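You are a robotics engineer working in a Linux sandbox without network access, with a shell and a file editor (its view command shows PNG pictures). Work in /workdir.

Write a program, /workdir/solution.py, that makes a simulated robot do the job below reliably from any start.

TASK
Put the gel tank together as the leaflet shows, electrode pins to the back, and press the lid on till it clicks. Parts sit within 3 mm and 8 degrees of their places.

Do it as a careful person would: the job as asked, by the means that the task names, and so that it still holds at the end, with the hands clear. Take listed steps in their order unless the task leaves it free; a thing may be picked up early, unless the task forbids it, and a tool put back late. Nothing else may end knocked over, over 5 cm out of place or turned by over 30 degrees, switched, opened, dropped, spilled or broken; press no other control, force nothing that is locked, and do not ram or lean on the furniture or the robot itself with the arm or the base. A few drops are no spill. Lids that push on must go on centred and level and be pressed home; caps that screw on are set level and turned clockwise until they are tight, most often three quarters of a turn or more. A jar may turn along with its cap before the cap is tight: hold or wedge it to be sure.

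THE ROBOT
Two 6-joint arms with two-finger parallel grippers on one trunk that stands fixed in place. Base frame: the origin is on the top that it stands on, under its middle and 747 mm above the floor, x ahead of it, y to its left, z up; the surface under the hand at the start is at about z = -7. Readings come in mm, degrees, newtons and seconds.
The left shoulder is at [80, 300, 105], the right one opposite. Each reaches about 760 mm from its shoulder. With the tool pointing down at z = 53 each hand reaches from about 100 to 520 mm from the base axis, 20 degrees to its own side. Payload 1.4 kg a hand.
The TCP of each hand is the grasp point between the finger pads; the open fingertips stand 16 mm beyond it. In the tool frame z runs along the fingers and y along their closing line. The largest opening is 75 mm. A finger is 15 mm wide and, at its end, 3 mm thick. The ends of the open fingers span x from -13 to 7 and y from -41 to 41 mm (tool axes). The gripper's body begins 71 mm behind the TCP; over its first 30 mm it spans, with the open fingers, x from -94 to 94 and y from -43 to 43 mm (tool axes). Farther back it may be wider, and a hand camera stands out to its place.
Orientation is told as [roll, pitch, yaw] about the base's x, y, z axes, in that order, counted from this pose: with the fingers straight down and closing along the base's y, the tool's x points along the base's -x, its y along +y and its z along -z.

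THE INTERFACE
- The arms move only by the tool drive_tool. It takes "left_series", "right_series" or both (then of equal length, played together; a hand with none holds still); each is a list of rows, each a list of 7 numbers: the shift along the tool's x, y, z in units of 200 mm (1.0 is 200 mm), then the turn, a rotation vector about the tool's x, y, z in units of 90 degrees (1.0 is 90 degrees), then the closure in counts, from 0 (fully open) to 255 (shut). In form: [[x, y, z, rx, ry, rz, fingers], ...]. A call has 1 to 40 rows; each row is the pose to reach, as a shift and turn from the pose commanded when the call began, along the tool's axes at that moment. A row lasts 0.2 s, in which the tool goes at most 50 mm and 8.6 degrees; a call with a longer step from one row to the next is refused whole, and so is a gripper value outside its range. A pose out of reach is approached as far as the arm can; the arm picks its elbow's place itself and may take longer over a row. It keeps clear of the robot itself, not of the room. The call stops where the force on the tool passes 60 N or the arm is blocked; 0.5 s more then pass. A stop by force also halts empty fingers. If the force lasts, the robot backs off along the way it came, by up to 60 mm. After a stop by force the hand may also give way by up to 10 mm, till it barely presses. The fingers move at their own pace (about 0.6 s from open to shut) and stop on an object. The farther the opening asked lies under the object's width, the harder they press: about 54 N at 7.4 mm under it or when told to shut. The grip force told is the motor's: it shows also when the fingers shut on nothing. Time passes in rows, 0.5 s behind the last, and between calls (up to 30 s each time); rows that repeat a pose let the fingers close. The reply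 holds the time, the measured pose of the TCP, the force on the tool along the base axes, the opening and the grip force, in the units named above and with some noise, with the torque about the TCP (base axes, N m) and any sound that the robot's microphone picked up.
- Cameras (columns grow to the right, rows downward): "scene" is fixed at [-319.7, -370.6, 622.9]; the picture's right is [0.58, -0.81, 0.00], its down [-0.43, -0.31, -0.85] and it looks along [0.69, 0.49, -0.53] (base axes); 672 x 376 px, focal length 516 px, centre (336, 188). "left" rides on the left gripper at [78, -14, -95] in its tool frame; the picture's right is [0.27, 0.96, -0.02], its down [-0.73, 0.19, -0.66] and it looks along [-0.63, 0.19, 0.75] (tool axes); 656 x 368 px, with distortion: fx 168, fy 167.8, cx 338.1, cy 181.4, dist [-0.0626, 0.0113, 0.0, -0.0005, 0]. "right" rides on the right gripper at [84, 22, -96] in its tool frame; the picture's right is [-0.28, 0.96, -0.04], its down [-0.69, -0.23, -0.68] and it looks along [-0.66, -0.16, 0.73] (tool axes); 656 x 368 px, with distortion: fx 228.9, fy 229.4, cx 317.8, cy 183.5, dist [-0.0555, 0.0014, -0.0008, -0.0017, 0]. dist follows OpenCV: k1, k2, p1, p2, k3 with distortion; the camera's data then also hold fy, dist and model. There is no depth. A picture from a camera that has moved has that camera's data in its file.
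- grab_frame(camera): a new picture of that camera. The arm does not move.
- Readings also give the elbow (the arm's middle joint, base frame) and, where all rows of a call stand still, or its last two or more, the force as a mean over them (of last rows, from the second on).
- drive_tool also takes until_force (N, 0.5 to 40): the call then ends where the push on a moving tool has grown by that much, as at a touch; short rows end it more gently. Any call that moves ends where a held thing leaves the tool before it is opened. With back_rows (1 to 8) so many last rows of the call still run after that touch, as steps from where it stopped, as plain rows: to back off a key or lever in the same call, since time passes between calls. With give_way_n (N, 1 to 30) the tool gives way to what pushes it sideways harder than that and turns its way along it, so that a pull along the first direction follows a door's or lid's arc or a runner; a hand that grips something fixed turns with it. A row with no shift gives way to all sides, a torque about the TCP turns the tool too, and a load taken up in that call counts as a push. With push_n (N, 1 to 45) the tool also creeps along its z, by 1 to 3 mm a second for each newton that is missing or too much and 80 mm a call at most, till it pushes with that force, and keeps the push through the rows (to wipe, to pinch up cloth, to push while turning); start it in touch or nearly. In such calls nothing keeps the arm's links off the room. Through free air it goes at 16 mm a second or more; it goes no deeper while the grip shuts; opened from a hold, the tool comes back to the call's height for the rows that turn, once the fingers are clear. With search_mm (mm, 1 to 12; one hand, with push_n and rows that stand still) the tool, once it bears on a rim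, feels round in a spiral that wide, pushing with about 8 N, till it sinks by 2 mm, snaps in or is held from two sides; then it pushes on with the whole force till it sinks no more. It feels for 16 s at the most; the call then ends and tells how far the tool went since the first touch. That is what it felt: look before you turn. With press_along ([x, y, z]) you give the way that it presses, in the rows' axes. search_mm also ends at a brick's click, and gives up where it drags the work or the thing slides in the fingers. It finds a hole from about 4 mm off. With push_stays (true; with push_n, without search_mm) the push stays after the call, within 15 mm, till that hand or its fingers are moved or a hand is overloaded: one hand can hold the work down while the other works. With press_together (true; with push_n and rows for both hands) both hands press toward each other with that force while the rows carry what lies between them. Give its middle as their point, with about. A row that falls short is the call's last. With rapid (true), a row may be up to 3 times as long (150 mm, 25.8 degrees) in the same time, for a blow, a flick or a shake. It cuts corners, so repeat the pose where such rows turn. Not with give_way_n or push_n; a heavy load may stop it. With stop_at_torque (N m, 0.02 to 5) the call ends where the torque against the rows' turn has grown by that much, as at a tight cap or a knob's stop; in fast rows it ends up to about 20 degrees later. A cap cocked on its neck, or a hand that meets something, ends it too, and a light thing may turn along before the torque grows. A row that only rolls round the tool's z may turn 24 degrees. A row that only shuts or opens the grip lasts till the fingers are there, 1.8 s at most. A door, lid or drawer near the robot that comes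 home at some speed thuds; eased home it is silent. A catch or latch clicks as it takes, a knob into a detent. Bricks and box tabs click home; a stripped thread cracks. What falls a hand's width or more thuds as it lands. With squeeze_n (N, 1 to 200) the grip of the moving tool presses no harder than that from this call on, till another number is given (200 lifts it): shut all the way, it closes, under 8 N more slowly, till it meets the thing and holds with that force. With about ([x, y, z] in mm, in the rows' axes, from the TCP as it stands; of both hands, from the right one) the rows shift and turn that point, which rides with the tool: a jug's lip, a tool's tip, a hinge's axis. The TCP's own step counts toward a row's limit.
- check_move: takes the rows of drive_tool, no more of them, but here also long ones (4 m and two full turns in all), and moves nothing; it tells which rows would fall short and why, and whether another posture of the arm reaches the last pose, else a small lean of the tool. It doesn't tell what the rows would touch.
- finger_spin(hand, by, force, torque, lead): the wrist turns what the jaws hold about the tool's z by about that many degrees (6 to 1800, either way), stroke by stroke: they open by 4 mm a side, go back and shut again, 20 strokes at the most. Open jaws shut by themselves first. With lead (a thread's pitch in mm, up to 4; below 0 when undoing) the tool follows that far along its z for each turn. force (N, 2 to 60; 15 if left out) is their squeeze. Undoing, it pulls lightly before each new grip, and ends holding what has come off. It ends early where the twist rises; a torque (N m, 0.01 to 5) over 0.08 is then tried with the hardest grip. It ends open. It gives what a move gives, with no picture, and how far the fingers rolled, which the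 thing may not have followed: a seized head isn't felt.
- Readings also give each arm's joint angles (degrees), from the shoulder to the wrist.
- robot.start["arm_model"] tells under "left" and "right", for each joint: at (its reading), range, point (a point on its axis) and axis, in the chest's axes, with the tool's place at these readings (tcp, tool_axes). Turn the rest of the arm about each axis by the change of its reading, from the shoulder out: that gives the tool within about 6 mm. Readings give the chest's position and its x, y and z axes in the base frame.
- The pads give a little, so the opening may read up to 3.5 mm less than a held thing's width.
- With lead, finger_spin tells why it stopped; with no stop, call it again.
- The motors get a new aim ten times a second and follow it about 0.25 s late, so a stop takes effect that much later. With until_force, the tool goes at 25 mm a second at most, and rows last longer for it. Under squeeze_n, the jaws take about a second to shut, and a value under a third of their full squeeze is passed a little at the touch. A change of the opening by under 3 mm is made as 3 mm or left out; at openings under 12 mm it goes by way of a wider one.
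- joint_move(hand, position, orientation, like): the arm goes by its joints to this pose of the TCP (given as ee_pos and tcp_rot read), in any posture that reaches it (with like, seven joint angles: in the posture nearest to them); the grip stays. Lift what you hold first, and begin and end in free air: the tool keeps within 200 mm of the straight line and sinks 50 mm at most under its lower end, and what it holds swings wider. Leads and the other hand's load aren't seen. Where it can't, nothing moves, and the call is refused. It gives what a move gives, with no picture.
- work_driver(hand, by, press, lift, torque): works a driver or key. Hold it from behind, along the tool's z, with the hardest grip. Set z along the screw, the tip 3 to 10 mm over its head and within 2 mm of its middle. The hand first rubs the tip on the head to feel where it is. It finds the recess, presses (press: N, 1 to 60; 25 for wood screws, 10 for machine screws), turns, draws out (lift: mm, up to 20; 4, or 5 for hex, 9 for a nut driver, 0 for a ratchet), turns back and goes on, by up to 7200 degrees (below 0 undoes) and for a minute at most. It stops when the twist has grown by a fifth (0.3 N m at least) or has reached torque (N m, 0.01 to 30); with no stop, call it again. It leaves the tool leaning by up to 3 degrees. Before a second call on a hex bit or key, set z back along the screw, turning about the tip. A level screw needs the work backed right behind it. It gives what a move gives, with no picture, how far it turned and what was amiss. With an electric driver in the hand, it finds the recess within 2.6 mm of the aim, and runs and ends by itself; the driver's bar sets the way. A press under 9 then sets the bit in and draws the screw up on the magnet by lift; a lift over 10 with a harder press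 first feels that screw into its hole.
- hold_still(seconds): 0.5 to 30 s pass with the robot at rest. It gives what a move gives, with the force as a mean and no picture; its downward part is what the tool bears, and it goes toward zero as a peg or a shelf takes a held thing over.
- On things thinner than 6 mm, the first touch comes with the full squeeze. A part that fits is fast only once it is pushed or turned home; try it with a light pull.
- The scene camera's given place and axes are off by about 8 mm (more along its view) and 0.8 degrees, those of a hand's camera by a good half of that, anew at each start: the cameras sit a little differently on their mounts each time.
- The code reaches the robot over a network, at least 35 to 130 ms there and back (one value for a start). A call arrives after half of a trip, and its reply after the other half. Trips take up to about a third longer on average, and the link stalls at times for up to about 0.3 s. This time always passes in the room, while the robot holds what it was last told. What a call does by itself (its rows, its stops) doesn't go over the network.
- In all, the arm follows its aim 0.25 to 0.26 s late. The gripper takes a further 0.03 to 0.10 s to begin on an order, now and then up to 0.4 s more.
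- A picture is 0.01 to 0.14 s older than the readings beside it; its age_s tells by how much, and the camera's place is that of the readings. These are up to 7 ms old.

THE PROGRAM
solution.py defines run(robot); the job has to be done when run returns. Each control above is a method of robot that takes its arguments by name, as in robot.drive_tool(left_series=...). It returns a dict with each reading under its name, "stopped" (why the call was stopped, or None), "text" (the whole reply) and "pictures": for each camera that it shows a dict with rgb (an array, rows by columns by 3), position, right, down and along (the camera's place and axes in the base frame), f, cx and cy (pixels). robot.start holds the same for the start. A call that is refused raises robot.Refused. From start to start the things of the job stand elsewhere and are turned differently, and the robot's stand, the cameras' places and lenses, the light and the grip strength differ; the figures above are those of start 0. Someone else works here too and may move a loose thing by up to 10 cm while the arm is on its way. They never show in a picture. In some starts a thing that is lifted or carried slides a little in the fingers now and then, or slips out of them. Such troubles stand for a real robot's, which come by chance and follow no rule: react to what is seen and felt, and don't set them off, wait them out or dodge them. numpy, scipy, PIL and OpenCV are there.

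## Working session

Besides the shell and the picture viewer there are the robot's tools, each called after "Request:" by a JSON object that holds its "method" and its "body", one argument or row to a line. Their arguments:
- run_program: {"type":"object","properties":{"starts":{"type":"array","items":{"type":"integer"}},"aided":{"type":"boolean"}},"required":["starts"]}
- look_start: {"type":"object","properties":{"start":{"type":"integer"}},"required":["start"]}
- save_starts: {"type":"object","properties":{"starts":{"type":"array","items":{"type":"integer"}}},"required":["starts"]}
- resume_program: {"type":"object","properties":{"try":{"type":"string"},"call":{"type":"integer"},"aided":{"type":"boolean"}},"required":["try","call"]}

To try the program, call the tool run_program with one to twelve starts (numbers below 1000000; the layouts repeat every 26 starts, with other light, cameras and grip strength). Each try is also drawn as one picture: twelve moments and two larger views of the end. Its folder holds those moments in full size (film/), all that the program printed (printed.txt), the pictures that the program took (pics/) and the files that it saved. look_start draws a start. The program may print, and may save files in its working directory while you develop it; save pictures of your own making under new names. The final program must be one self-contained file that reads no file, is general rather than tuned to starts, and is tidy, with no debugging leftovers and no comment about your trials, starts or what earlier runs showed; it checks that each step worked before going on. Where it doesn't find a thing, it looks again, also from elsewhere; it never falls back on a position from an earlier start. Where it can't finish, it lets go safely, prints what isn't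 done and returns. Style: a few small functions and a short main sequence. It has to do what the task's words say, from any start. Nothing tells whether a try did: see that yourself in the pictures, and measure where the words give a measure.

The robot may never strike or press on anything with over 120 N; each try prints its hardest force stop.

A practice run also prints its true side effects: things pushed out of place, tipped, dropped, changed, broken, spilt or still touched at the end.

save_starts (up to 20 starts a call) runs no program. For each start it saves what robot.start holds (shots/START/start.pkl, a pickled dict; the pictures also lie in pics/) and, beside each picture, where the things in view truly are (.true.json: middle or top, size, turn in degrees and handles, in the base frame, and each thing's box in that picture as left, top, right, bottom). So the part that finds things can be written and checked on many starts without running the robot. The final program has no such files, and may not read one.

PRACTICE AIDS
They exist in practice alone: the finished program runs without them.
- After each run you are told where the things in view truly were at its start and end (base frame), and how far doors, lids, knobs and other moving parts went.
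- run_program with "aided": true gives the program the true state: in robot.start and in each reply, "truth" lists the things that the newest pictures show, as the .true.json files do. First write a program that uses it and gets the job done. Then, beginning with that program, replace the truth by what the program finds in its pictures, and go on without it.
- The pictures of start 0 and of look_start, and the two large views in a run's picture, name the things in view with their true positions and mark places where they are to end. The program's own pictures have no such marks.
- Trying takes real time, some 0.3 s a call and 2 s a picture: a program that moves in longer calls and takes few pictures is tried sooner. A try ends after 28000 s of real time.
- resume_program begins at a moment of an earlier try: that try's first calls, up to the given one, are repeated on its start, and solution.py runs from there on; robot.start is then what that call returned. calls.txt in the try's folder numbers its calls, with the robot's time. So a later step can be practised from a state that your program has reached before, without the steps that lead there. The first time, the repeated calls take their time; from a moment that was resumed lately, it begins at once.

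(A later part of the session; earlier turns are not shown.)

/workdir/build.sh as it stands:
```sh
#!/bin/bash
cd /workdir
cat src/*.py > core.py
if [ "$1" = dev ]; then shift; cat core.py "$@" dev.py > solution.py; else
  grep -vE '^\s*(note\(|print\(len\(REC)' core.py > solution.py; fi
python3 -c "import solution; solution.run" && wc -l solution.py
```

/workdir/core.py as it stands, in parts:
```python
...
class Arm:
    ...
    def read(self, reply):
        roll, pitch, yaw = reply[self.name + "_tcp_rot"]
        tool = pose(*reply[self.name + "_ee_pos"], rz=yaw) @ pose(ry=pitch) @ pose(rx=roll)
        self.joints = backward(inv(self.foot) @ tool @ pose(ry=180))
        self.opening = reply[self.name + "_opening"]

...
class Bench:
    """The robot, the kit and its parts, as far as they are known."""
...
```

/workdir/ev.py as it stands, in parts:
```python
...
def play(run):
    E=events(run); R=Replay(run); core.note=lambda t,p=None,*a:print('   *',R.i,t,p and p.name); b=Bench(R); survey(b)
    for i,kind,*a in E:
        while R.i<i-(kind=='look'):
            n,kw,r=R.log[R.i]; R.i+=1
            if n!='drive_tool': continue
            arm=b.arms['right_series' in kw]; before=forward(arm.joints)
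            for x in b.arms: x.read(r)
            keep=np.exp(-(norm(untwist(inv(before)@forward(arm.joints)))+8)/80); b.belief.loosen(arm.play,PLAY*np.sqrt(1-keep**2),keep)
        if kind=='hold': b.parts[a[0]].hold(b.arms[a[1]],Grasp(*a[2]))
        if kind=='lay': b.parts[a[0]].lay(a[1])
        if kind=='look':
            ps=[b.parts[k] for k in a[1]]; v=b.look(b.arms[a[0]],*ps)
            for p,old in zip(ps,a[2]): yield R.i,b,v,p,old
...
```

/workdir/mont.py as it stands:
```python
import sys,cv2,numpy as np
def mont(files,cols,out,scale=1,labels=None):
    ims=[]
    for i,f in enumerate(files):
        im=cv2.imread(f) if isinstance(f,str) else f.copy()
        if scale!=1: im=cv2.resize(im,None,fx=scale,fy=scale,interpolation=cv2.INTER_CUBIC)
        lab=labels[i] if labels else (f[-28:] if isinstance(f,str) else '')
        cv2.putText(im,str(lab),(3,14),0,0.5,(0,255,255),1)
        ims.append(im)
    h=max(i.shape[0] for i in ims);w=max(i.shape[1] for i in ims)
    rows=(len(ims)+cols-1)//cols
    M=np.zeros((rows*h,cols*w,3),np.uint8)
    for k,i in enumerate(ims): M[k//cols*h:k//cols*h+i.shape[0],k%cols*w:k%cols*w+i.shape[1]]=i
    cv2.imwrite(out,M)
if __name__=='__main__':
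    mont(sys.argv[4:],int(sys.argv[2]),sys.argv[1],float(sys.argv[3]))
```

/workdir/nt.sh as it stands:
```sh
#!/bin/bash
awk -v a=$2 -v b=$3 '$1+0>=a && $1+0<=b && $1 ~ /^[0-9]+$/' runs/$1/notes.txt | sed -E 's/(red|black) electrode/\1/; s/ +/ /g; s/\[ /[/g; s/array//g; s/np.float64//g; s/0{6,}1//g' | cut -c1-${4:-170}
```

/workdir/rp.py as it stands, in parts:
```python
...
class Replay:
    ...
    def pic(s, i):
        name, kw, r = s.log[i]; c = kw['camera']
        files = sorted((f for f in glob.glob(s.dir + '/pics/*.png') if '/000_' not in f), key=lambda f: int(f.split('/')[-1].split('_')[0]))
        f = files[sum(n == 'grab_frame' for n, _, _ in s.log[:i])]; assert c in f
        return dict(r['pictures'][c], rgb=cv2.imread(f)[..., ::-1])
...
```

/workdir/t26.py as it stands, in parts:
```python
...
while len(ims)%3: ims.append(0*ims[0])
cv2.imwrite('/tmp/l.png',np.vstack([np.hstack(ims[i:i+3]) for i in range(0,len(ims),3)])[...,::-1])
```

Request:
{"method": "run_program", "body": {
  "starts": [7,13,18,21,4,15],
  "aided": true
}}

```text
start 7: the program ran to its end; ended at 1118 s after 608 calls; force stops 0; side effects: none; picture: runs/021_start7/film.png
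truly, at the start (base frame, mm): black electrode middle [416.0, -263.0, 38.0], turned 83.0 degrees; red electrode middle [294.0, 78.0, 38.0], turned 86.0 degrees; gel casting tray middle [490.0, 194.0, 14.0], turned 158.0 degrees; casting gate middle [276.0, -228.0, 22.0], turned 83.0 degrees; casting gate middle [272.0, -263.0, 22.0], turned 83.0 degrees; yellow gel comb middle [352.0, 154.0, 22.0], turned 83.0 degrees; green gel comb middle [356.0, 186.0, 22.0], turned 83.0 degrees; orange gel comb middle [360.0, 219.0, 22.0], turned -97.0 degrees; gel tank lid middle [398.0, -408.0, 17.0], turned -127.0 degrees; teal lab t-shirt middle [484.0, 398.0, 36.0], its own corners (two of the hem, then the upper outer ends) [[481.0, 304.0, -4.0], [467.0, 411.0, -5.0], [603.0, 303.0, 5.0], [417.0, 337.0, -6.0]], the middle of its top edge [529.0, 504.0, -3.0], 12% lying open; gel tank middle [353.0, -81.0, 34.0], turned -97.0 degrees; gel tank kit board middle [353.0, -81.0, 10.0], turned -97.0 degrees; gel tank leaflet middle [621.0, -114.0, 126.0], turned -97.0 degrees
truly, at the end (base frame, mm): black electrode middle [364.0, 9.0, 46.0], turned -97.0 degrees; red electrode middle [343.0, -171.0, 46.0], turned -97.0 degrees; gel casting tray middle [354.0, -81.0, 39.0], turned 83.0 degrees; casting gate middle [347.0, -132.0, 47.0], turned 83.0 degrees; casting gate middle [360.0, -30.0, 47.0], turned -97.0 degrees; yellow gel comb middle [357.0, -56.0, 48.0], turned 84.0 degrees; green gel comb middle [354.0, -82.0, 48.0], turned 83.0 degrees; orange gel comb middle [351.0, -106.0, 48.0], turned 83.0 degrees; gel tank lid middle [353.0, -81.0, 79.0], turned -97.0 degrees; teal lab t-shirt middle [484.0, 397.0, 31.0], its own corners (two of the hem, then the upper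 outer ends) [[485.0, 304.0, -3.0], [467.0, 412.0, -5.0], [604.0, 305.0, 5.0], [420.0, 337.0, -6.0]], the middle of its top edge [529.0, 504.0, -3.0], 12% lying open; gel tank middle [353.0, -81.0, 34.0], turned -97.0 degrees; gel tank kit board middle [353.0, -81.0, 10.0], turned -97.0 degrees
Trying again: DROP red electrode.
Trying again: DROP black electrode.
Trying again: DROP gate.
Trying again: DROP comb.
The tank is together and the lid has clicked.
real 2363 cpu 288

start 13: the program ran to its end; ended at 1811 s after 811 calls; force stops 0; side effects: none; picture: runs/021_start13/film.png
truly, at the start (base frame, mm): black electrode middle [439.0, -189.0, 43.0], turned 97.0 degrees; gel casting tray middle [412.0, 197.0, 19.0], turned 102.0 degrees; casting gate middle [289.0, -192.0, 27.0], turned 91.0 degrees; casting gate middle [289.0, -227.0, 27.0], turned 91.0 degrees; yellow gel comb middle [312.0, 189.0, 27.0], turned 91.0 degrees; green gel comb middle [311.0, 253.0, 27.0], turned -89.0 degrees; orange gel comb middle [311.0, 221.0, 27.0], turned -89.0 degrees; gel tank lid middle [386.0, -370.0, 22.0], turned -131.0 degrees; teal lab t-shirt middle [409.0, 454.0, 42.0], its own corners (two of the hem, then the upper outer ends) [[418.0, 360.0, 2.0], [390.0, 464.0, 0.0], [539.0, 375.0, 10.0], [350.0, 384.0, -1.0]], the middle of its top edge [439.0, 564.0, 3.0], 12% lying open; gel tank middle [344.0, -39.0, 39.0], turned -89.0 degrees; gel tank kit board middle [344.0, -39.0, 15.0], turned -89.0 degrees; gel tank leaflet middle [616.0, -57.0, 131.0], turned -91.0 degrees
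truly, at the end (base frame, mm): black electrode middle [344.0, 51.0, 51.0], turned -89.0 degrees; red electrode middle [248.0, -130.0, 11.0], turned -2.0 degrees; gel casting tray middle [346.0, -38.0, 44.0], turned 91.0 degrees; casting gate middle [345.0, 12.0, 52.0], turned 91.0 degrees; casting gate middle [347.0, -89.0, 52.0], turned 91.0 degrees; yellow gel comb middle [345.0, -13.0, 52.0], turned 91.0 degrees; green gel comb middle [346.0, -39.0, 52.0], turned -89.0 degrees; orange gel comb middle [347.0, -64.0, 52.0], turned -89.0 degrees; gel tank lid middle [345.0, -38.0, 82.0], turned -89.0 degrees; teal lab t-shirt middle [409.0, 454.0, 42.0], its own corners (two of the hem, then the upper outer ends) [[418.0, 360.0, 2.0], [390.0, 464.0, 0.0], [539.0, 375.0, 10.0], [350.0, 384.0, -1.0]], the middle of its top edge [439.0, 564.0, 3.0], 12% lying open; gel tank middle [345.0, -38.0, 39.0], turned -89.0 degrees; gel tank kit board middle [345.0, -39.0, 15.0], turned -89.0 degrees
Trying again: DROP red electrode.
Trying again: the jaws did not get round the red electrode.
Trying again: the jaws did not get round the red electrode.
Trying again: the jaws did not get round the red electrode.
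Trying again: the jaws did not get round the red electrode.
Trying again: the jaws did not get round the red electrode.
Trying again: the jaws did not get round the red electrode.
Trying again: the jaws did not get round the red electrode.
Trying again: the jaws did not get round the red electrode.
Trying again: the jaws did not get round the red electrode.
Trying again: the jaws did not get round the red electrode.
Trying again: the jaws did not get round the red electrode.
387 GAVE UP the red electrode is not in its place
Trying again: DROP black electrode.
Trying again: DROP gate.
Trying again: DROP comb.
The tank is together and the lid has clicked.
real 2983 cpu 885

start 18: the program ran to its end; ended at 3307 s after 1027 calls; force stops 0; side effects: none; picture: runs/021_start18/film.png
truly, at the start (base frame, mm): black electrode middle [429.0, -232.0, 37.0], turned 84.0 degrees; red electrode middle [297.0, 131.0, 37.0], turned 84.0 degrees; gel casting tray middle [503.0, 260.0, 12.0], turned -98.0 degrees; casting gate middle [288.0, -199.0, 20.0], turned 84.0 degrees; casting gate middle [284.0, -235.0, 20.0], turned 84.0 degrees; yellow gel comb middle [358.0, 187.0, 21.0], turned 84.0 degrees; green gel comb middle [364.0, 252.0, 21.0], turned 84.0 degrees; orange gel comb middle [361.0, 219.0, 21.0], turned 84.0 degrees; gel tank lid middle [293.0, -357.0, 16.0], turned 157.0 degrees; teal lab t-shirt middle [486.0, 432.0, 35.0], its own corners (two of the hem, then the upper outer ends) [[484.0, 337.0, -5.0], [468.0, 444.0, -7.0], [606.0, 338.0, 3.0], [419.0, 369.0, -8.0]], the middle of its top edge [529.0, 538.0, -4.0], 12% lying open; gel tank middle [363.0, -50.0, 33.0], turned -96.0 degrees; gel tank kit board middle [363.0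, -50.0, 8.0], turned -96.0 degrees; gel tank leaflet middle [626.0, -113.0, 124.0], turned -96.0 degrees
truly, at the end (base frame, mm): black electrode middle [372.0, 40.0, 45.0], turned -96.0 degrees; red electrode middle [285.0, 231.0, 5.0], turned 161.0 degrees; gel casting tray middle [363.0, -51.0, 38.0], turned 84.0 degrees; casting gate middle [292.0, -213.0, 17.0], turned -6.0 degrees; casting gate middle [358.0, -102.0, 46.0], turned 84.0 degrees; yellow gel comb middle [365.0, -25.0, 47.0], turned 85.0 degrees; green gel comb middle [363.0, -51.0, 47.0], turned 84.0 degrees; orange gel comb middle [360.0, -77.0, 47.0], turned 84.0 degrees; gel tank lid middle [363.0, -51.0, 77.0], turned -96.0 degrees; teal lab t-shirt middle [486.0, 432.0, 35.0], its own corners (two of the hem, then the upper outer ends) [[484.0, 337.0, -5.0], [468.0, 444.0, -7.0], [606.0, 338.0, 3.0], [419.0, 369.0, -8.0]], the middle of its top edge [529.0, 538.0, -4.0], 12% lying open; gel tank middle [363.0, -51.0, 33.0], turned -96.0 degrees; gel tank kit board middle [363.0, -50.0, 8.0], turned -96.0 degrees
Trying again: DROP red electrode.
Trying again: the jaws did not get round the red electrode.
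Trying again: the jaws did not get round the red electrode.
Trying again: the jaws did not get round the red electrode.
Trying again: the jaws did not get round the red electrode.
Trying again: the jaws did not get round the red electrode.
Trying again: the jaws did not get round the red electrode.
Trying again: the jaws did not get round the red electrode.
Trying again: the jaws did not get round the red electrode.
Trying again: the jaws did not get round the red electrode.
Trying again: the jaws did not get round the red electrode.
Trying again: the jaws did not get round the red electrode.
Trying again: the jaws did not get round the red electrode.
381 GAVE UP the red electrode is not in its place
Trying again: DROP black electrode.
Trying again: DROP gate.
Trying again: the gate is not where it was.
Trying again: the gate is not where it was.
Trying again: no grip brings the gate to its place.
Trying again: no grip brings the gate to its place.
Trying again: no grip brings the gate to its place.
Trying again: no grip brings the gate to its place.
Trying again: no grip brings the gate to its place.
Trying again: no grip brings the gate to its place.
Trying again: no grip brings the gate to its place.
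Trying again: the gate is not where it was.
Trying again: no grip brings the gate to its place.
Trying again: no grip brings the gate to its place.
Trying again: no grip brings the gate to its place.
814 GAVE UP the gate is not in its place
Trying again: DROP comb.
The tank is together and the lid has clicked.
real 7105 cpu 3977

start 21: the program ran to its end; ended at 1279 s after 645 calls; force stops 0; side effects: none; picture: runs/021_start21/film.png
truly, at the start (base frame, mm): black electrode middle [252.0, 15.0, 38.0], turned 83.0 degrees; red electrode middle [389.0, -311.0, 38.0], turned 86.0 degrees; gel casting tray middle [462.0, 116.0, 14.0], turned -26.0 degrees; casting gate middle [251.0, -283.0, 21.0], turned 86.0 degrees; casting gate middle [248.0, -318.0, 21.0], turned 86.0 degrees; yellow gel comb middle [307.0, 93.0, 22.0], turned -94.0 degrees; green gel comb middle [312.0, 156.0, 22.0], turned -94.0 degrees; orange gel comb middle [309.0, 125.0, 22.0], turned 85.0 degrees; gel tank lid middle [309.0, -392.0, 17.0], turned -177.0 degrees; teal lab t-shirt middle [427.0, 349.0, 36.0], its own corners (two of the hem, then the upper outer ends) [[429.0, 254.0, -3.0], [409.0, 361.0, -5.0], [550.0, 259.0, 5.0], [363.0, 285.0, -6.0]], the middle of its top edge [467.0, 456.0, -2.0], 12% lying open; gel tank middle [319.0, -137.0, 34.0], turned -94.0 degrees; gel tank kit board middle [319.0, -137.0, 10.0], turned -94.0 degrees; gel tank leaflet middle [592.0, -166.0, 126.0], turned -95.0 degrees
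truly, at the end (base frame, mm): black electrode middle [326.0, -48.0, 45.0], turned -94.0 degrees; red electrode middle [313.0, -225.0, 45.0], turned -94.0 degrees; gel casting tray middle [319.0, -137.0, 39.0], turned -94.0 degrees; casting gate middle [323.0, -87.0, 47.0], turned -95.0 degrees; casting gate middle [315.0, -187.0, 47.0], turned 86.0 degrees; yellow gel comb middle [321.0, -112.0, 47.0], turned -95.0 degrees; green gel comb middle [320.0, -137.0, 47.0], turned -94.0 degrees; orange gel comb middle [318.0, -162.0, 47.0], turned 85.0 degrees; gel tank lid middle [319.0, -137.0, 77.0], turned -94.0 degrees; teal lab t-shirt middle [427.0, 349.0, 36.0], its own corners (two of the hem, then the upper outer ends) [[429.0, 255.0, -3.0], [409.0, 361.0, -5.0], [550.0, 259.0, 5.0], [363.0, 285.0, -6.0]], the middle of its top edge [467.0, 456.0, -2.0], 12% lying open; gel tank middle [319.0, -137.0, 34.0], turned -94.0 degrees; gel tank kit board middle [319.0, -137.0, 10.0], turned -94.0 degrees
Trying again: DROP red electrode.
Trying again: DROP black electrode.
Trying again: DROP gate.
Trying again: the right arm was stopped: out of reach.
Trying again: the jaws did not get round the gate.
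Trying again: DROP comb.
Trying again: the jaws missed the comb.
The tank is together and the lid has clicked.
real 2150 cpu 502

start 4: the program ran to its end; ended at 1845 s after 830 calls; force stops 0; side effects: none; picture: runs/021_start4/film.png
truly, at the start (base frame, mm): black electrode middle [454.0, -266.0, 38.0], turned 103.0 degrees; red electrode middle [266.0, 97.0, 38.0], turned -80.0 degrees; gel casting tray middle [418.0, 155.0, 14.0], turned 38.0 degrees; casting gate middle [312.0, -244.0, 22.0], turned 96.0 degrees; casting gate middle [315.0, -279.0, 22.0], turned 96.0 degrees; yellow gel comb middle [298.0, 172.0, 22.0], turned -84.0 degrees; green gel comb middle [301.0, 140.0, 22.0], turned -84.0 degrees; orange gel comb middle [295.0, 204.0, 22.0], turned 96.0 degrees; gel tank lid middle [370.0, -372.0, 17.0], turned -179.0 degrees; teal lab t-shirt middle [375.0, 411.0, 37.0], its own corners (two of the hem, then the upper outer ends) [[393.0, 319.0, -3.0], [355.0, 420.0, -5.0], [512.0, 344.0, 5.0], [323.0, 337.0, -6.0]], the middle of its top edge [396.0, 524.0, -2.0], 12% lying open; gel tank middle [354.0, -86.0, 34.0], turned -84.0 degrees; gel tank kit board middle [354.0, -86.0, 10.0], turned -84.0 degrees; gel tank leaflet middle [622.0, -58.0, 126.0], turned -84.0 degrees
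truly, at the end (base frame, mm): black electrode middle [345.0, 3.0, 46.0], turned -84.0 degrees; red electrode middle [224.0, 170.0, 7.0], turned 149.0 degrees; gel casting tray middle [354.0, -86.0, 39.0], turned -84.0 degrees; casting gate middle [349.0, -36.0, 47.0], turned 96.0 degrees; casting gate middle [360.0, -136.0, 47.0], turned 96.0 degrees; yellow gel comb middle [351.0, -60.0, 48.0], turned -83.0 degrees; green gel comb middle [354.0, -86.0, 48.0], turned -83.0 degrees; orange gel comb middle [357.0, -111.0, 48.0], turned 96.0 degrees; gel tank lid middle [354.0, -86.0, 78.0], turned -84.0 degrees; teal lab t-shirt middle [375.0, 411.0, 37.0], its own corners (two of the hem, then the upper outer ends) [[393.0, 319.0, -3.0], [355.0, 420.0, -5.0], [512.0, 344.0, 5.0], [323.0, 337.0, -6.0]], the middle of its top edge [396.0, 524.0, -2.0], 12% lying open; gel tank middle [354.0, -86.0, 34.0], turned -84.0 degrees; gel tank kit board middle [354.0, -86.0, 10.0], turned -84.0 degrees
Trying again: DROP red electrode.
Trying again: the right arm was stopped: stopped in row 5 (right hand): the held thing left the tool; the commanded pose is now the measured one.
Trying again: the jaws did not get round the red electrode.
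Trying again: the jaws did not get round the red electrode.
Trying again: the jaws did not get round the red electrode.
Trying again: the jaws did not get round the red electrode.
Trying again: the jaws did not get round the red electrode.
Trying again: the jaws did not get round the red electrode.
Trying again: the jaws did not get round the red electrode.
Trying again: the jaws did not get round the red electrode.
Trying again: the jaws did not get round the red electrode.
Trying again: the jaws did not get round the red electrode.
388 GAVE UP the red electrode is not in its place
Trying again: DROP black electrode.
Trying again: the left arm was stopped: stopped in row 5 (left hand): the held thing left the tool; the commanded pose is now the measured one.
Trying again: DROP gate.
Trying again: DROP comb.
The tank is together and the lid has clicked.
real 3087 cpu 911

start 15: the program ran to its end; ended at 1624 s after 780 calls; force stops 0; side effects: none; picture: runs/021_start15/film.png
truly, at the start (base frame, mm): black electrode middle [254.0, 68.0, 35.0], turned 88.0 degrees; red electrode middle [409.0, -282.0, 35.0], turned 88.0 degrees; gel casting tray middle [423.0, 157.0, 11.0], turned -115.0 degrees; casting gate middle [267.0, -259.0, 19.0], turned 88.0 degrees; casting gate middle [266.0, -295.0, 19.0], turned 88.0 degrees; yellow gel comb middle [310.0, 126.0, 19.0], turned 88.0 degrees; green gel comb middle [313.0, 191.0, 19.0], turned 88.0 degrees; orange gel comb middle [311.0, 159.0, 19.0], turned 88.0 degrees; gel tank lid middle [361.0, -425.0, 14.0], turned -101.0 degrees; teal lab t-shirt middle [421.0, 382.0, 33.0], its own corners (two of the hem, then the upper outer ends) [[426.0, 288.0, -6.0], [403.0, 393.0, -8.0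], [547.0, 297.0, 2.0], [359.0, 315.0, -9.0]], the middle of its top edge [457.0, 491.0, -5.0], 12% lying open; gel tank middle [332.0, -107.0, 32.0], turned -92.0 degrees; gel tank kit board middle [332.0, -107.0, 7.0], turned -92.0 degrees; gel tank leaflet middle [603.0, -120.0, 123.0], turned -91.0 degrees
truly, at the end (base frame, mm): black electrode middle [335.0, -17.0, 43.0], turned -92.0 degrees; red electrode middle [328.0, -197.0, 43.0], turned -92.0 degrees; gel casting tray middle [332.0, -107.0, 36.0], turned 88.0 degrees; casting gate middle [334.0, -56.0, 44.0], turned 88.0 degrees; casting gate middle [330.0, -158.0, 44.0], turned 88.0 degrees; yellow gel comb middle [333.0, -81.0, 45.0], turned 89.0 degrees; green gel comb middle [332.0, -107.0, 45.0], turned 89.0 degrees; orange gel comb middle [331.0, -132.0, 45.0], turned 89.0 degrees; gel tank lid middle [332.0, -107.0, 75.0], turned -92.0 degrees; teal lab t-shirt middle [421.0, 382.0, 33.0], its own corners (two of the hem, then the upper outer ends) [[426.0, 288.0, -6.0], [403.0, 393.0, -8.0], [547.0, 297.0, 2.0], [359.0, 315.0, -9.0]], the middle of its top edge [457.0, 491.0, -6.0], 12% lying open; gel tank middle [332.0, -107.0, 32.0], turned -92.0 degrees; gel tank kit board middle [332.0, -107.0, 7.0], turned -92.0 degrees
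Trying again: DROP red electrode.
Trying again: the right arm was stopped: stopped in row 7 (right hand): the held thing left the tool; the commanded pose is now the measured one.
Trying again: DROP black electrode.
Trying again: the jaws missed the black electrode.
Trying again: no grip brings the black electrode to its place.
Trying again: the jaws did not get round the black electrode.
Trying again: DROP gate.
Trying again: DROP comb.
The tank is together and the lid has clicked.
real 2918 cpu 797
```

```bash
cd /workdir && ./build.sh && cmp solution.py keep/solution020.py && echo clean-restored; for s in 13 18 4; do echo == $s; ./nt.sh 021_start$s 70 260 190 | grep -E "plan|pregrip|refound|TROUBLE|placed" | head -22; done
```

```text
1455 solution.py
clean-restored
== 13
 70 pregrip [0.2 -0.4 0.5 0.1 0.1 0.1]
 76 TROUBLE DROP red red electrode sc 0.75 at [-144.6 -73.1 140.0 -9.9 3.1 -172.3] op 0.0 F [0.6 1.2 0.9] hand [0.0 -0.0 -0.0 -0.0 -0.0 0.0]
 89 refound red sc 0.75 at [-202.8 -10.9 -2.3 33.0 64.6 -48.5] op 75.0 F [1.4 -0.5 0.7]
 89 plan [('left', 56, 75, ([-230.9, -92.5])), ('left', 56, 45, ([30.0, 110.0])), ('right', 11, 15, ([92.0, 0.0]))] red sc 0.75 at [-202.8 -10.9 -2.3 33.0 64.6 -48.5] op 75.0 F [1.4 -0.5 0.7
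 97 pregrip [1.3 -1.8 -3.8 0.5 -0.0 -0.1]
118 placed red sc 0.75 at [-0.5 -0.8 6.5 -0.5 0.2 -0.7] op 75.0 F [-1.3 0.5 -1.7]
118 plan [('left', 56, 45, ([30.0, 110.0])), ('right', 11, 15, ([92.0, 0.0]))] red sc 0.75 at [-237.5 -93.4 6.0 119.4 17.0 -119.2] op 75.0 F [-1.3 0.5 -1.7]
127 pregrip [5.3 -0.2 -5.1 0.0 0.4 -0.2]
128 TROUBLE the jaws did not get round the red red electrode sc 0.79 at [-236.0 -93.7 4.3 120.0 16.0 -118.3] op 62.6 F [-5.7 -0.9 11.2]
141 refound red sc 0.79 at [-291.0 -108.1 5.5 -11.5 89.6 12.8] op 75.0 F [1.8 -1.1 0.8]
141 plan [('left', 56, 90, ([129.1, -92.5])), ('right', 56, 45, ([210.0, 40.0])), ('right', 11, 15, ([92.0, 0.0]))] red sc 0.79 at [-291.0 -108.1 5.5 -11.5 89.6 12.8] op 75.0 F [1.8 -1.1 0.8
149 pregrip [2.4 0.1 -3.7 0.4 0.2 0.1]
176 placed red sc 0.85 at [0.1 -1.1 -0.3 -0.2 -0.1 0.0] op 75.0 F [-1.0 3.1 -1.7]
176 plan [('right', 56, 45, ([210.0, 40.0])), ('right', 11, 15, ([92.0, 0.0]))] red sc 0.85 at [129.1 -91.4 5.4 119.0 15.9 -119.2] op 75.0 F [-1.0 3.1 -1.7]
185 pregrip [8.0 0.6 -7.3 0.0 0.1 0.1]
186 TROUBLE the jaws did not get round the red red electrode sc 0.84 at [129.2 -91.1 5.5 119.5 15.9 -119.3] op 60.6 F [-0.3 -0.5 4.3]
198 refound red sc 0.84 at [128.4 -91.4 5.1 119.5 16.5 -120.5] op 74.6 F [0.1 -0.3 0.3]
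198 plan [('right', 56, 45, ([210.0, 40.0])), ('right', 11, 15, ([92.0, 0.0]))] red sc 0.84 at [128.4 -91.4 5.1 119.5 16.5 -120.5] op 74.6 F [0.1 -0.3 0.3]
206 pregrip [6.4 0.8 -7.3 0.1 -0.0 0.1]
207 TROUBLE the jaws did not get round the red red electrode sc 0.86 at [129.2 -91.1 4.7 120.2 16.2 -119.4] op 60.6 F [-0.6 -1.2 4.1]
219 refound red sc 0.86 at [128.4 -91.3 5.3 119.4 16.5 -120.0] op 74.6 F [0.4 -0.3 0.6]
219 plan [('right', 56, 45, ([210.0, 40.0])), ('right', 11, 15, ([92.0, 0.0]))] red sc 0.86 at [128.4 -91.3 5.3 119.4 16.5 -120.0] op 74.6 F [0.4 -0.3 0.6]
== 18
 74 TROUBLE DROP red red electrode sc 0.75 at [-184.9 -80.3 139.1 -19.9 6.9 -178.6] op 0.0 F [-0.4 -1.6 -1.4] hand [0.0 0.0 -0.0 0.0 -0.0 -0.0]
 87 refound red sc 0.75 at [-157.8 -110.7 15.9 -112.3 -28.1 -97.5] op 75.0 F [-0.8 0.6 -0.3]
 87 plan [('left', 56, 75, ([-227.7, -116.8])), ('left', 56, 45, ([90.0, -110.0])), ('right', 56, 0, ([92.0, 0.0]))] red sc 0.75 at [-157.8 -110.7 15.9 -112.3 -28.1 -97.5] op 75.0 F [-0.8 0.
 95 pregrip [-0.4 0.4 -0.3 -0.0 -0.1 -0.0]
118 placed red sc 0.84 at [0.1 6.4 0.4 0.8 0.4 0.0] op 75.0 F [0.4 -0.4 -0.4]
118 plan [('left', 56, 45, ([90.0, -110.0])), ('right', 56, 0, ([92.0, 0.0]))] red sc 0.84 at [-310.4 -98.8 5.6 119.3 -14.9 120.1] op 75.0 F [0.4 -0.4 -0.4]
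126 pregrip [14.1 0.2 -13.2 -0.9 1.5 -0.2]
127 TROUBLE the jaws did not get round the red red electrode sc 0.85 at [-310.6 -98.5 5.6 119.3 -14.5 119.7] op 62.7 F [-3.7 2.3 11.1]
139 refound red sc 0.85 at [-311.3 -98.4 5.4 120.2 -15.9 119.3] op 74.9 F [2.5 -1.6 2.4]
139 plan [('left', 56, 45, ([90.0, -110.0])), ('right', 56, 0, ([92.0, 0.0]))] red sc 0.85 at [-311.3 -98.4 5.4 120.2 -15.9 119.3] op 74.9 F [2.5 -1.6 2.4]
148 pregrip [12.9 0.2 -12.6 -0.8 1.2 -0.1]
149 TROUBLE the jaws did not get round the red red electrode sc 0.85 at [-311.0 -98.2 5.0 120.3 -15.5 119.2] op 62.6 F [-2.1 -2.4 10.5]
161 refound red sc 0.85 at [-311.2 -98.1 4.7 119.3 -16.9 120.2] op 74.6 F [1.2 0.3 0.4]
161 plan [('left', 56, 45, ([90.0, -110.0])), ('right', 56, 0, ([92.0, 0.0]))] red sc 0.85 at [-311.2 -98.1 4.7 119.3 -16.9 120.2] op 74.6 F [1.2 0.3 0.4]
170 pregrip [12.3 0.1 -11.7 -0.8 0.8 -0.3]
171 TROUBLE the jaws did not get round the red red electrode sc 0.84 at [-310.9 -98.0 4.5 119.7 -16.4 120.0] op 62.2 F [-4.7 1.6 11.4]
183 refound red sc 0.84 at [-311.4 -98.4 5.0 119.9 -15.7 119.6] op 74.6 F [0.5 1.0 1.1]
183 plan [('left', 56, 45, ([90.0, -110.0])), ('right', 56, 0, ([92.0, 0.0]))] red sc 0.84 at [-311.4 -98.4 5.0 119.9 -15.7 119.6] op 74.6 F [0.5 1.0 1.1]
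192 pregrip [12.1 0.7 -11.4 -0.6 0.5 -0.1]
193 TROUBLE the jaws did not get round the red red electrode sc 0.85 at [-310.9 -98.1 4.8 119.8 -15.8 119.3] op 62.2 F [-3.9 1.6 12.1]
205 refound red sc 0.85 at [-311.2 -98.4 4.8 120.2 -16.4 119.9] op 74.6 F [1.5 0.1 0.0]
205 plan [('left', 56, 45, ([90.0, -110.0])), ('right', 56, 0, ([92.0, 0.0]))] red sc 0.85 at [-311.2 -98.4 4.8 120.2 -16.4 119.9] op 74.6 F [1.5 0.1 0.0]
== 4
 74 TROUBLE DROP red red electrode sc 0.75 at [-192.3 -64.4 136.5 4.9 6.1 4.5] op 0.0 F [1.5 3.7 1.9] hand [-0.0 0.0 -0.0 0.0 0.0 0.0]
 87 refound red sc 0.75 at [-188.6 -38.5 4.8 -75.5 -0.2 163.0] op 75.0 F [-1.5 0.5 -1.9]
 87 plan [('left', 56, 30, ([-210.0, -110.0])), ('right', 56, 5, ([92.0, 0.0]))] red sc 0.75 at [-188.6 -38.5 4.8 -75.5 -0.2 163.0] op 75.0 F [-1.5 0.5 -1.9]
 95 pregrip [-0.1 -0.2 0.2 0.2 0.0 -0.2]
120 placed red sc 0.81 at [-0.0 0.3 -0.1 0.0 -0.2 0.3] op 74.5 F [-0.0 -0.4 -1.4]
120 plan [('right', 56, 5, ([92.0, 0.0]))] red sc 0.81 at [-209.9 -109.7 -0.1 -0.0 -0.2 -29.7] op 74.5 F [-0.0 -0.4 -1.4]
129 pregrip [1.3 0.1 2.8 0.0 0.5 0.0]
134 TROUBLE the right arm was stopped: stopped in row 5 (right hand): the held thing left the tool; the commanded pose is now the measured one red sc 0.65 at [-213.3 -107.8 93.2 0.8 3.6 -29.
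147 refound red sc 0.65 at [-171.2 -87.1 17.9 65.6 -72.0 65.8] op 74.5 F [-1.2 2.8 -3.4]
147 plan [('left', 56, 90, ([-309.1, -92.5])), ('left', 56, 45, ([90.0, -110.0])), ('right', 56, 15, ([92.0, 0.0]))] red sc 0.65 at [-171.2 -87.1 17.9 65.6 -72.0 65.8] op 74.5 F [-1.2 2.8 -3
155 pregrip [0.2 -1.1 -0.5 0.3 0.1 -0.0]
178 placed red sc 0.87 at [0.0 4.1 -1.3 -0.0 -0.0 -0.0] op 74.5 F [0.5 -0.9 -0.6]
178 plan [('left', 56, 45, ([90.0, -110.0])), ('right', 56, 15, ([92.0, 0.0]))] red sc 0.87 at [-311.4 -96.2 5.5 119.3 -15.7 119.2] op 74.5 F [0.5 -0.9 -0.6]
186 pregrip [10.5 -0.1 -11.5 -0.5 0.4 0.0]
187 TROUBLE the jaws did not get round the red red electrode sc 0.9 at [-311.7 -96.2 5.2 119.3 -15.4 118.9] op 60.4 F [-2.0 0.9 6.5]
199 refound red sc 0.9 at [-311.3 -96.4 5.8 119.5 -16.4 120.0] op 75.0 F [0.7 0.0 0.9]
199 plan [('left', 56, 45, ([90.0, -110.0])), ('right', 56, 15, ([92.0, 0.0]))] red sc 0.9 at [-311.3 -96.4 5.8 119.5 -16.4 120.0] op 75.0 F [0.7 0.0 0.9]
207 pregrip [11.3 0.0 -11.6 -0.6 0.6 -0.1]
208 TROUBLE the jaws did not get round the red red electrode sc 0.88 at [-311.8 -96.2 5.2 119.5 -16.0 119.2] op 60.9 F [-1.9 -0.4 7.3]
220 refound red sc 0.88 at [-311.7 -96.4 5.9 119.9 -16.4 119.9] op 75.0 F [-0.7 -0.2 0.0]
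220 plan [('left', 56, 45, ([90.0, -110.0])), ('right', 56, 15, ([92.0, 0.0]))] red sc 0.88 at [-311.7 -96.4 5.9 119.9 -16.4 119.9] op 75.0 F [-0.7 -0.2 0.0]
228 pregrip [11.8 -0.1 -11.6 -0.5 0.5 -0.2]
```

```bash
cd /workdir && ./nt.sh 021_start4 120 134 200; cat lg.py; python3 lg.py 021_start4 126 135 | cut -c1-260; for s in 4 15; do grep -B9 "held thing left" runs/021_start$s/notes.txt | sed -E 's/ +/ /g; s/array//g' | grep -E "plan|pregrip|hand \[" | tail -4| cut -c1-250; done; grep -l "held thing left" runs/*/notes.txt
```

```text
120 sight red sc 0.81 at [-209.9 -109.7 -0.1 -0.0 -0.2 -29.7] op 74.5 F [-0.0 -0.4 -1.4]
120 placed red sc 0.81 at [-0.0 0.3 -0.1 0.0 -0.2 0.3] op 74.5 F [-0.0 -0.4 -1.4]
120 plan [('right', 56, 5, ([92.0, 0.0]))] red sc 0.81 at [-209.9 -109.7 -0.1 -0.0 -0.2 -29.7] op 74.5 F [-0.0 -0.4 -1.4]
123 sight red sc 0.6 at [-209.8 -109.3 0.1 0.2 0.0 -29.9] op 75.0 F [0.4 -0.8 0.4]
127 sight red sc 0.65 at [-209.9 -109.2 0.0 0.4 0.3 -30.0] op 72.1 F [-1.5 -2.6 -1.1]
129 pregrip [1.3 0.1 2.8 0.0 0.5 0.0]
130 sight red sc 0.62 at [-209.7 -109.2 0.6 0.3 0.1 -30.0] op 72.1 F [-0.5 -0.4 -1.6]
132 sight red sc 0.65 at [-209.4 -110.2 1.6 -0.2 -0.7 -29.7] op 53.7 F [0.3 1.2 0.0] hand [-0.2 -0.4 -0.6 -0.1 0.9 0.0]
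134 TROUBLE the right arm was stopped: stopped in row 5 (right hand): the held thing left the tool; the commanded pose is now the measured one red sc 0.65 at [-213.3 -107.8 93.2 0.8 3.6 -29.8] op 0.0 
import sys
from rp import *
def rd(r,n):
    ro,p,y=r[n+'_tcp_rot']; return pose(*r[n+'_ee_pos'],rz=y)@pose(ry=p)@pose(rx=ro)@pose(ry=180)
def track(run):
    R=Replay(run); C={n:rd(R.start,n) for n in('left','right')}; out=[]
    for i,(nm,kw,r) in enumerate(R.log):
        if nm!='drive_tool': continue
        n='left' if 'left_series' in kw else 'right'; rows=np.array(kw[n+'_series'])
        C[n]=C[n]@twist(rows[-1,:6]*[200,200,200,90,90,90]); M=rd(r,n)
        out.append((i+1,n,len(rows),C[n].copy(),M,r,kw))
        if 'commanded pose is now the measured' in (r['stopped'] or ''): C[n]=M
    return out
if __name__=='__main__':
    for i,n,k,C,M,r,kw in track(sys.argv[1]):
        if int(sys.argv[2])<=i<=int(sys.argv[3]):
            print(i,n[0],k,'t%.0f'%r['clock'],M[:3,3].round(1),'err',(M-C)[:3,3].round(1),untwist(M@inv(C))[3:].round(1),'F',r[n+'_wrist_force'],'op',r[n+'_opening'],(r['stopped'] or '')[:110],[k for k in kw if 'series' not in k] or '')
126 r 13 t283 [220.4 111.3  81.1] err [ 0.4 -0.3  0.9] [-0.  0.  0.] F [-1.5, -2.6, -1.1] op 72.1  
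128 r 6 t285 [221.2 111.5  74.2] err [ 0.2 -0.   0.4] [-0.1  0.  -0. ] F [-0.1, 1.5, 0.8] op 72.1  
129 r 8 t288 [220.2 110.6  46.2] err [-0.4 -0.9 -2.2] [-0.4  0.2 -0. ] F [-0.5, -0.4, -1.6] op 72.1  
131 r 4 t289 [220.2 110.6  46.7] err [-0.4 -0.9 -1.7] [-0.4  0.   0.2] F [0.3, -1.2, 0.1] op 53.7  
133 r 3 t291 [220.2 111.1  66.7] err [ 0.1  0.4 -0.7] [-0.1  0.1  0. ] F [-1.4, -3.8, -2.2] op 53.7  
134 r 5 t293 [221.1 111.3 135.9] err [ 0.3  0.7 -5.6] [-0.5  0.3  0. ] F [0.1, -3.1, -1.1] op 0.0 stopped in row 5 (right hand): the held thing left the tool; the commanded pose is now the measured one 
135 l 4 t294 [196.8 377.  180. ] err [ 0.9 -1.5 -1.5] [-0.5  0.2 -0.3] F [0.4, -0.3, 0.4] op 74.5  
482 plan [('left', 56, 15, ([0.0, 0.0]))] tray sc 0 at [-238.9 91.7 -0.1 -0.2 -0.5 122.4] op 75.0 F [-0.9 0.7 -0.4]
490 pregrip [ 0.7 -0.9 0.7 -0.1 0.1 0.1]
493 sight tray sc 0.72 at [-238.4 91.5 0.5 0.1 -0.0 122.5] op 54.1 F [-0.4 0.4 -0.1] hand [ 0.5 0.3 -0.3 -0.1 0.0 -0.2]
495 TROUBLE the left arm was stopped: stopped in row 5 (left hand): the held thing left the tool; the commanded pose is now the measured one tray sc 0.72 at [-237.4 91.4 69.1 0.2 0.4 122.5] op 0.0 F [-1.0 0.5 -0.9] hand [ 0.5 0.3 -0.3 -0.1 0.0 -0.2]
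144 plan [('right', 56, 45, ([ -90.0, -110.0])), ('right', 11, 0, ([92.0, 0.0]))] red electrode sc 0.88 at [ 228.3 -102.1 5.5 127.2 -0.7 127.0] op 75.0 F [-0.0 0.2 -1.3]
152 pregrip [ 4.0 -0.8 -2.7 0.1 0.3 -0.1]
155 sight red electrode sc 0.88 at [ 227.3 -103.1 4.6 126.6 -0.3 127.3] op 53.9 F [-1.5 1.1 3.7] hand [ 0.4 -0.5 0.6 0.2 -0.2 0.5]
157 TROUBLE the right arm was stopped: stopped in row 7 (right hand): the held thing left the tool; the commanded pose is now the measured one red electrode sc 0.88 at [ 231.2 -100.7 102.2 -111.4 8.8 -134.5] op 0.0 F [0.2 1.2 0.5] hand [ 0.4 -0.5 0.6
runs/015_start12/notes.txt
runs/016_start44/notes.txt
runs/016_start53/notes.txt
runs/018_start18/notes.txt
runs/018_start4/notes.txt
runs/021_start15/notes.txt
runs/021_start4/notes.txt
```

```bash
cd /workdir && cat > t28.py <<'E'
from rp import *
import sys
np.set_printoptions(precision=1,suppress=True,linewidth=200)
ims=[]
for run,i in (('021_start13',185),('021_start18',126),('021_start4',186)):
    R=Replay(run); b=Bench(R)
    for k in range(i-5,i+1):
        n,kw,r=R.log[k]
        if n=='drive_tool':
            a=b.arms['right_series' in kw]; a.read(r); print(run,k,a.name,a.joints,r[a.name+'_ee_pos'],r[a.name+'_tcp_rot'],r[a.name+'_wrist_force'],r['text'][:90].replace('\n',' '))
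        else: last=k
    ims.append(R.pic(last)['rgb'][...,::-1])
cv2.imwrite('/tmp/l.png',np.vstack([cv2.resize(i,(656,368)) for i in ims]))
E
python3 t28.py
```

```text
021_start13 180 right [ 66.3  34.1  83.5  98.4  25.3 -27.4] [235.3, -122.1, 55.7] [-2.9, 42.9, 100.9] [-0.1, -2.2, 0.2] clock: 426.8 left_ee_pos: [196.9, 379.5, 182.0] left_tcp_rot: [0.1, -15.8, 29.5] left_wris
021_start13 181 right [ 66.4  34.4  83.5  97.9  25.4 -27.6] [236.3, -120.9, 53.0] [-3.0, 42.8, 101.1] [-0.1, 1.0, -0.7] clock: 430.0 left_ee_pos: [196.9, 379.4, 182.0] left_tcp_rot: [0.1, -15.8, 29.5] left_wris
021_start13 183 right [ 66.3  35.4  83.5  97.2  25.4 -27.5] [236.5, -120.5, 47.4] [-2.7, 43.1, 101.2] [0.1, -0.9, 0.0] clock: 431.8 left_ee_pos: [196.9, 379.4, 182.0] left_tcp_rot: [0.1, -15.8, 29.5] left_wris
021_start13 184 right [ 66.3  36.8  85.   94.3  25.5 -27.4] [236.1, -121.6, 32.7] [-2.9, 43.1, 101.0] [-0.3, -0.5, 4.3] clock: 433.9 left_ee_pos: [196.9, 379.4, 182.0] left_tcp_rot: [0.1, -15.8, 29.5] left_wris
021_start18 121 left [-53.4  18.6 108.1  79.6 -35.8  46.6] [275.1, 216.6, 47.8] [3.0, 43.3, -107.5] [-0.3, 1.6, 1.6] clock: 311.2 left_ee_pos: [275.1, 216.6, 47.8] left_tcp_rot: [3.0, 43.3, -107.5] left_wris
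021_start18 122 left [-53.5  19.1 108.7  78.7 -36.1  46.6] [274.7, 217.4, 43.9] [2.9, 43.6, -107.8] [0.5, -0.7, -0.6] clock: 314.5 left_ee_pos: [274.7, 217.4, 43.9] left_tcp_rot: [2.9, 43.6, -107.8] left_wris
021_start18 124 left [-53.5  19.7 109.5  77.5 -36.2  46.6] [274.3, 218.8, 38.9] [3.0, 43.8, -107.7] [-0.2, -1.0, -1.6] clock: 316.4 left_ee_pos: [274.3, 218.8, 38.9] left_tcp_rot: [3.0, 43.8, -107.7] left_wris
021_start18 125 left [-54.2  21.5 110.1  75.7 -37.7  45.5] [275.1, 217.9, 31.8] [4.3, 45.2, -107.4] [-3.7, 2.3, 11.1] clock: 318.6 left_ee_pos: [275.1, 217.9, 31.8] left_tcp_rot: [4.3, 45.2, -107.4] left_wris
021_start4 181 left [-66.8  27.8  93.7  93.4 -21.2  25.8] [209.8, 148.3, 47.6] [1.3, 40.1, -98.8] [1.0, -0.1, 1.1] clock: 410.1 left_ee_pos: [209.8, 148.3, 47.6] left_tcp_rot: [1.3, 40.1, -98.8] left_wrist
021_start4 182 left [-66.7  28.3  94.1  92.7 -21.2  25.8] [210.0, 149.0, 43.5] [1.2, 40.3, -98.8] [-0.3, 0.3, -0.6] clock: 413.3 left_ee_pos: [210.0, 149.0, 43.5] left_tcp_rot: [1.2, 40.3, -98.8] left_wrist
021_start4 184 left [-66.7  29.2  94.4  92.  -21.6  25.5] [210.5, 149.7, 39.1] [1.4, 40.9, -98.7] [0.0, 0.1, 0.4] clock: 415.1 left_ee_pos: [210.5, 149.7, 39.1] left_tcp_rot: [1.4, 40.9, -98.7] left_wrist
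021_start4 185 left [-66.9  30.9  95.2  89.9 -22.   25.2] [210.6, 150.0, 27.8] [1.8, 41.4, -98.6] [-2.0, 0.9, 6.5] clock: 417.3 left_ee_pos: [210.6, 150.0, 27.8] left_tcp_rot: [1.8, 41.4, -98.6] left_wrist
```

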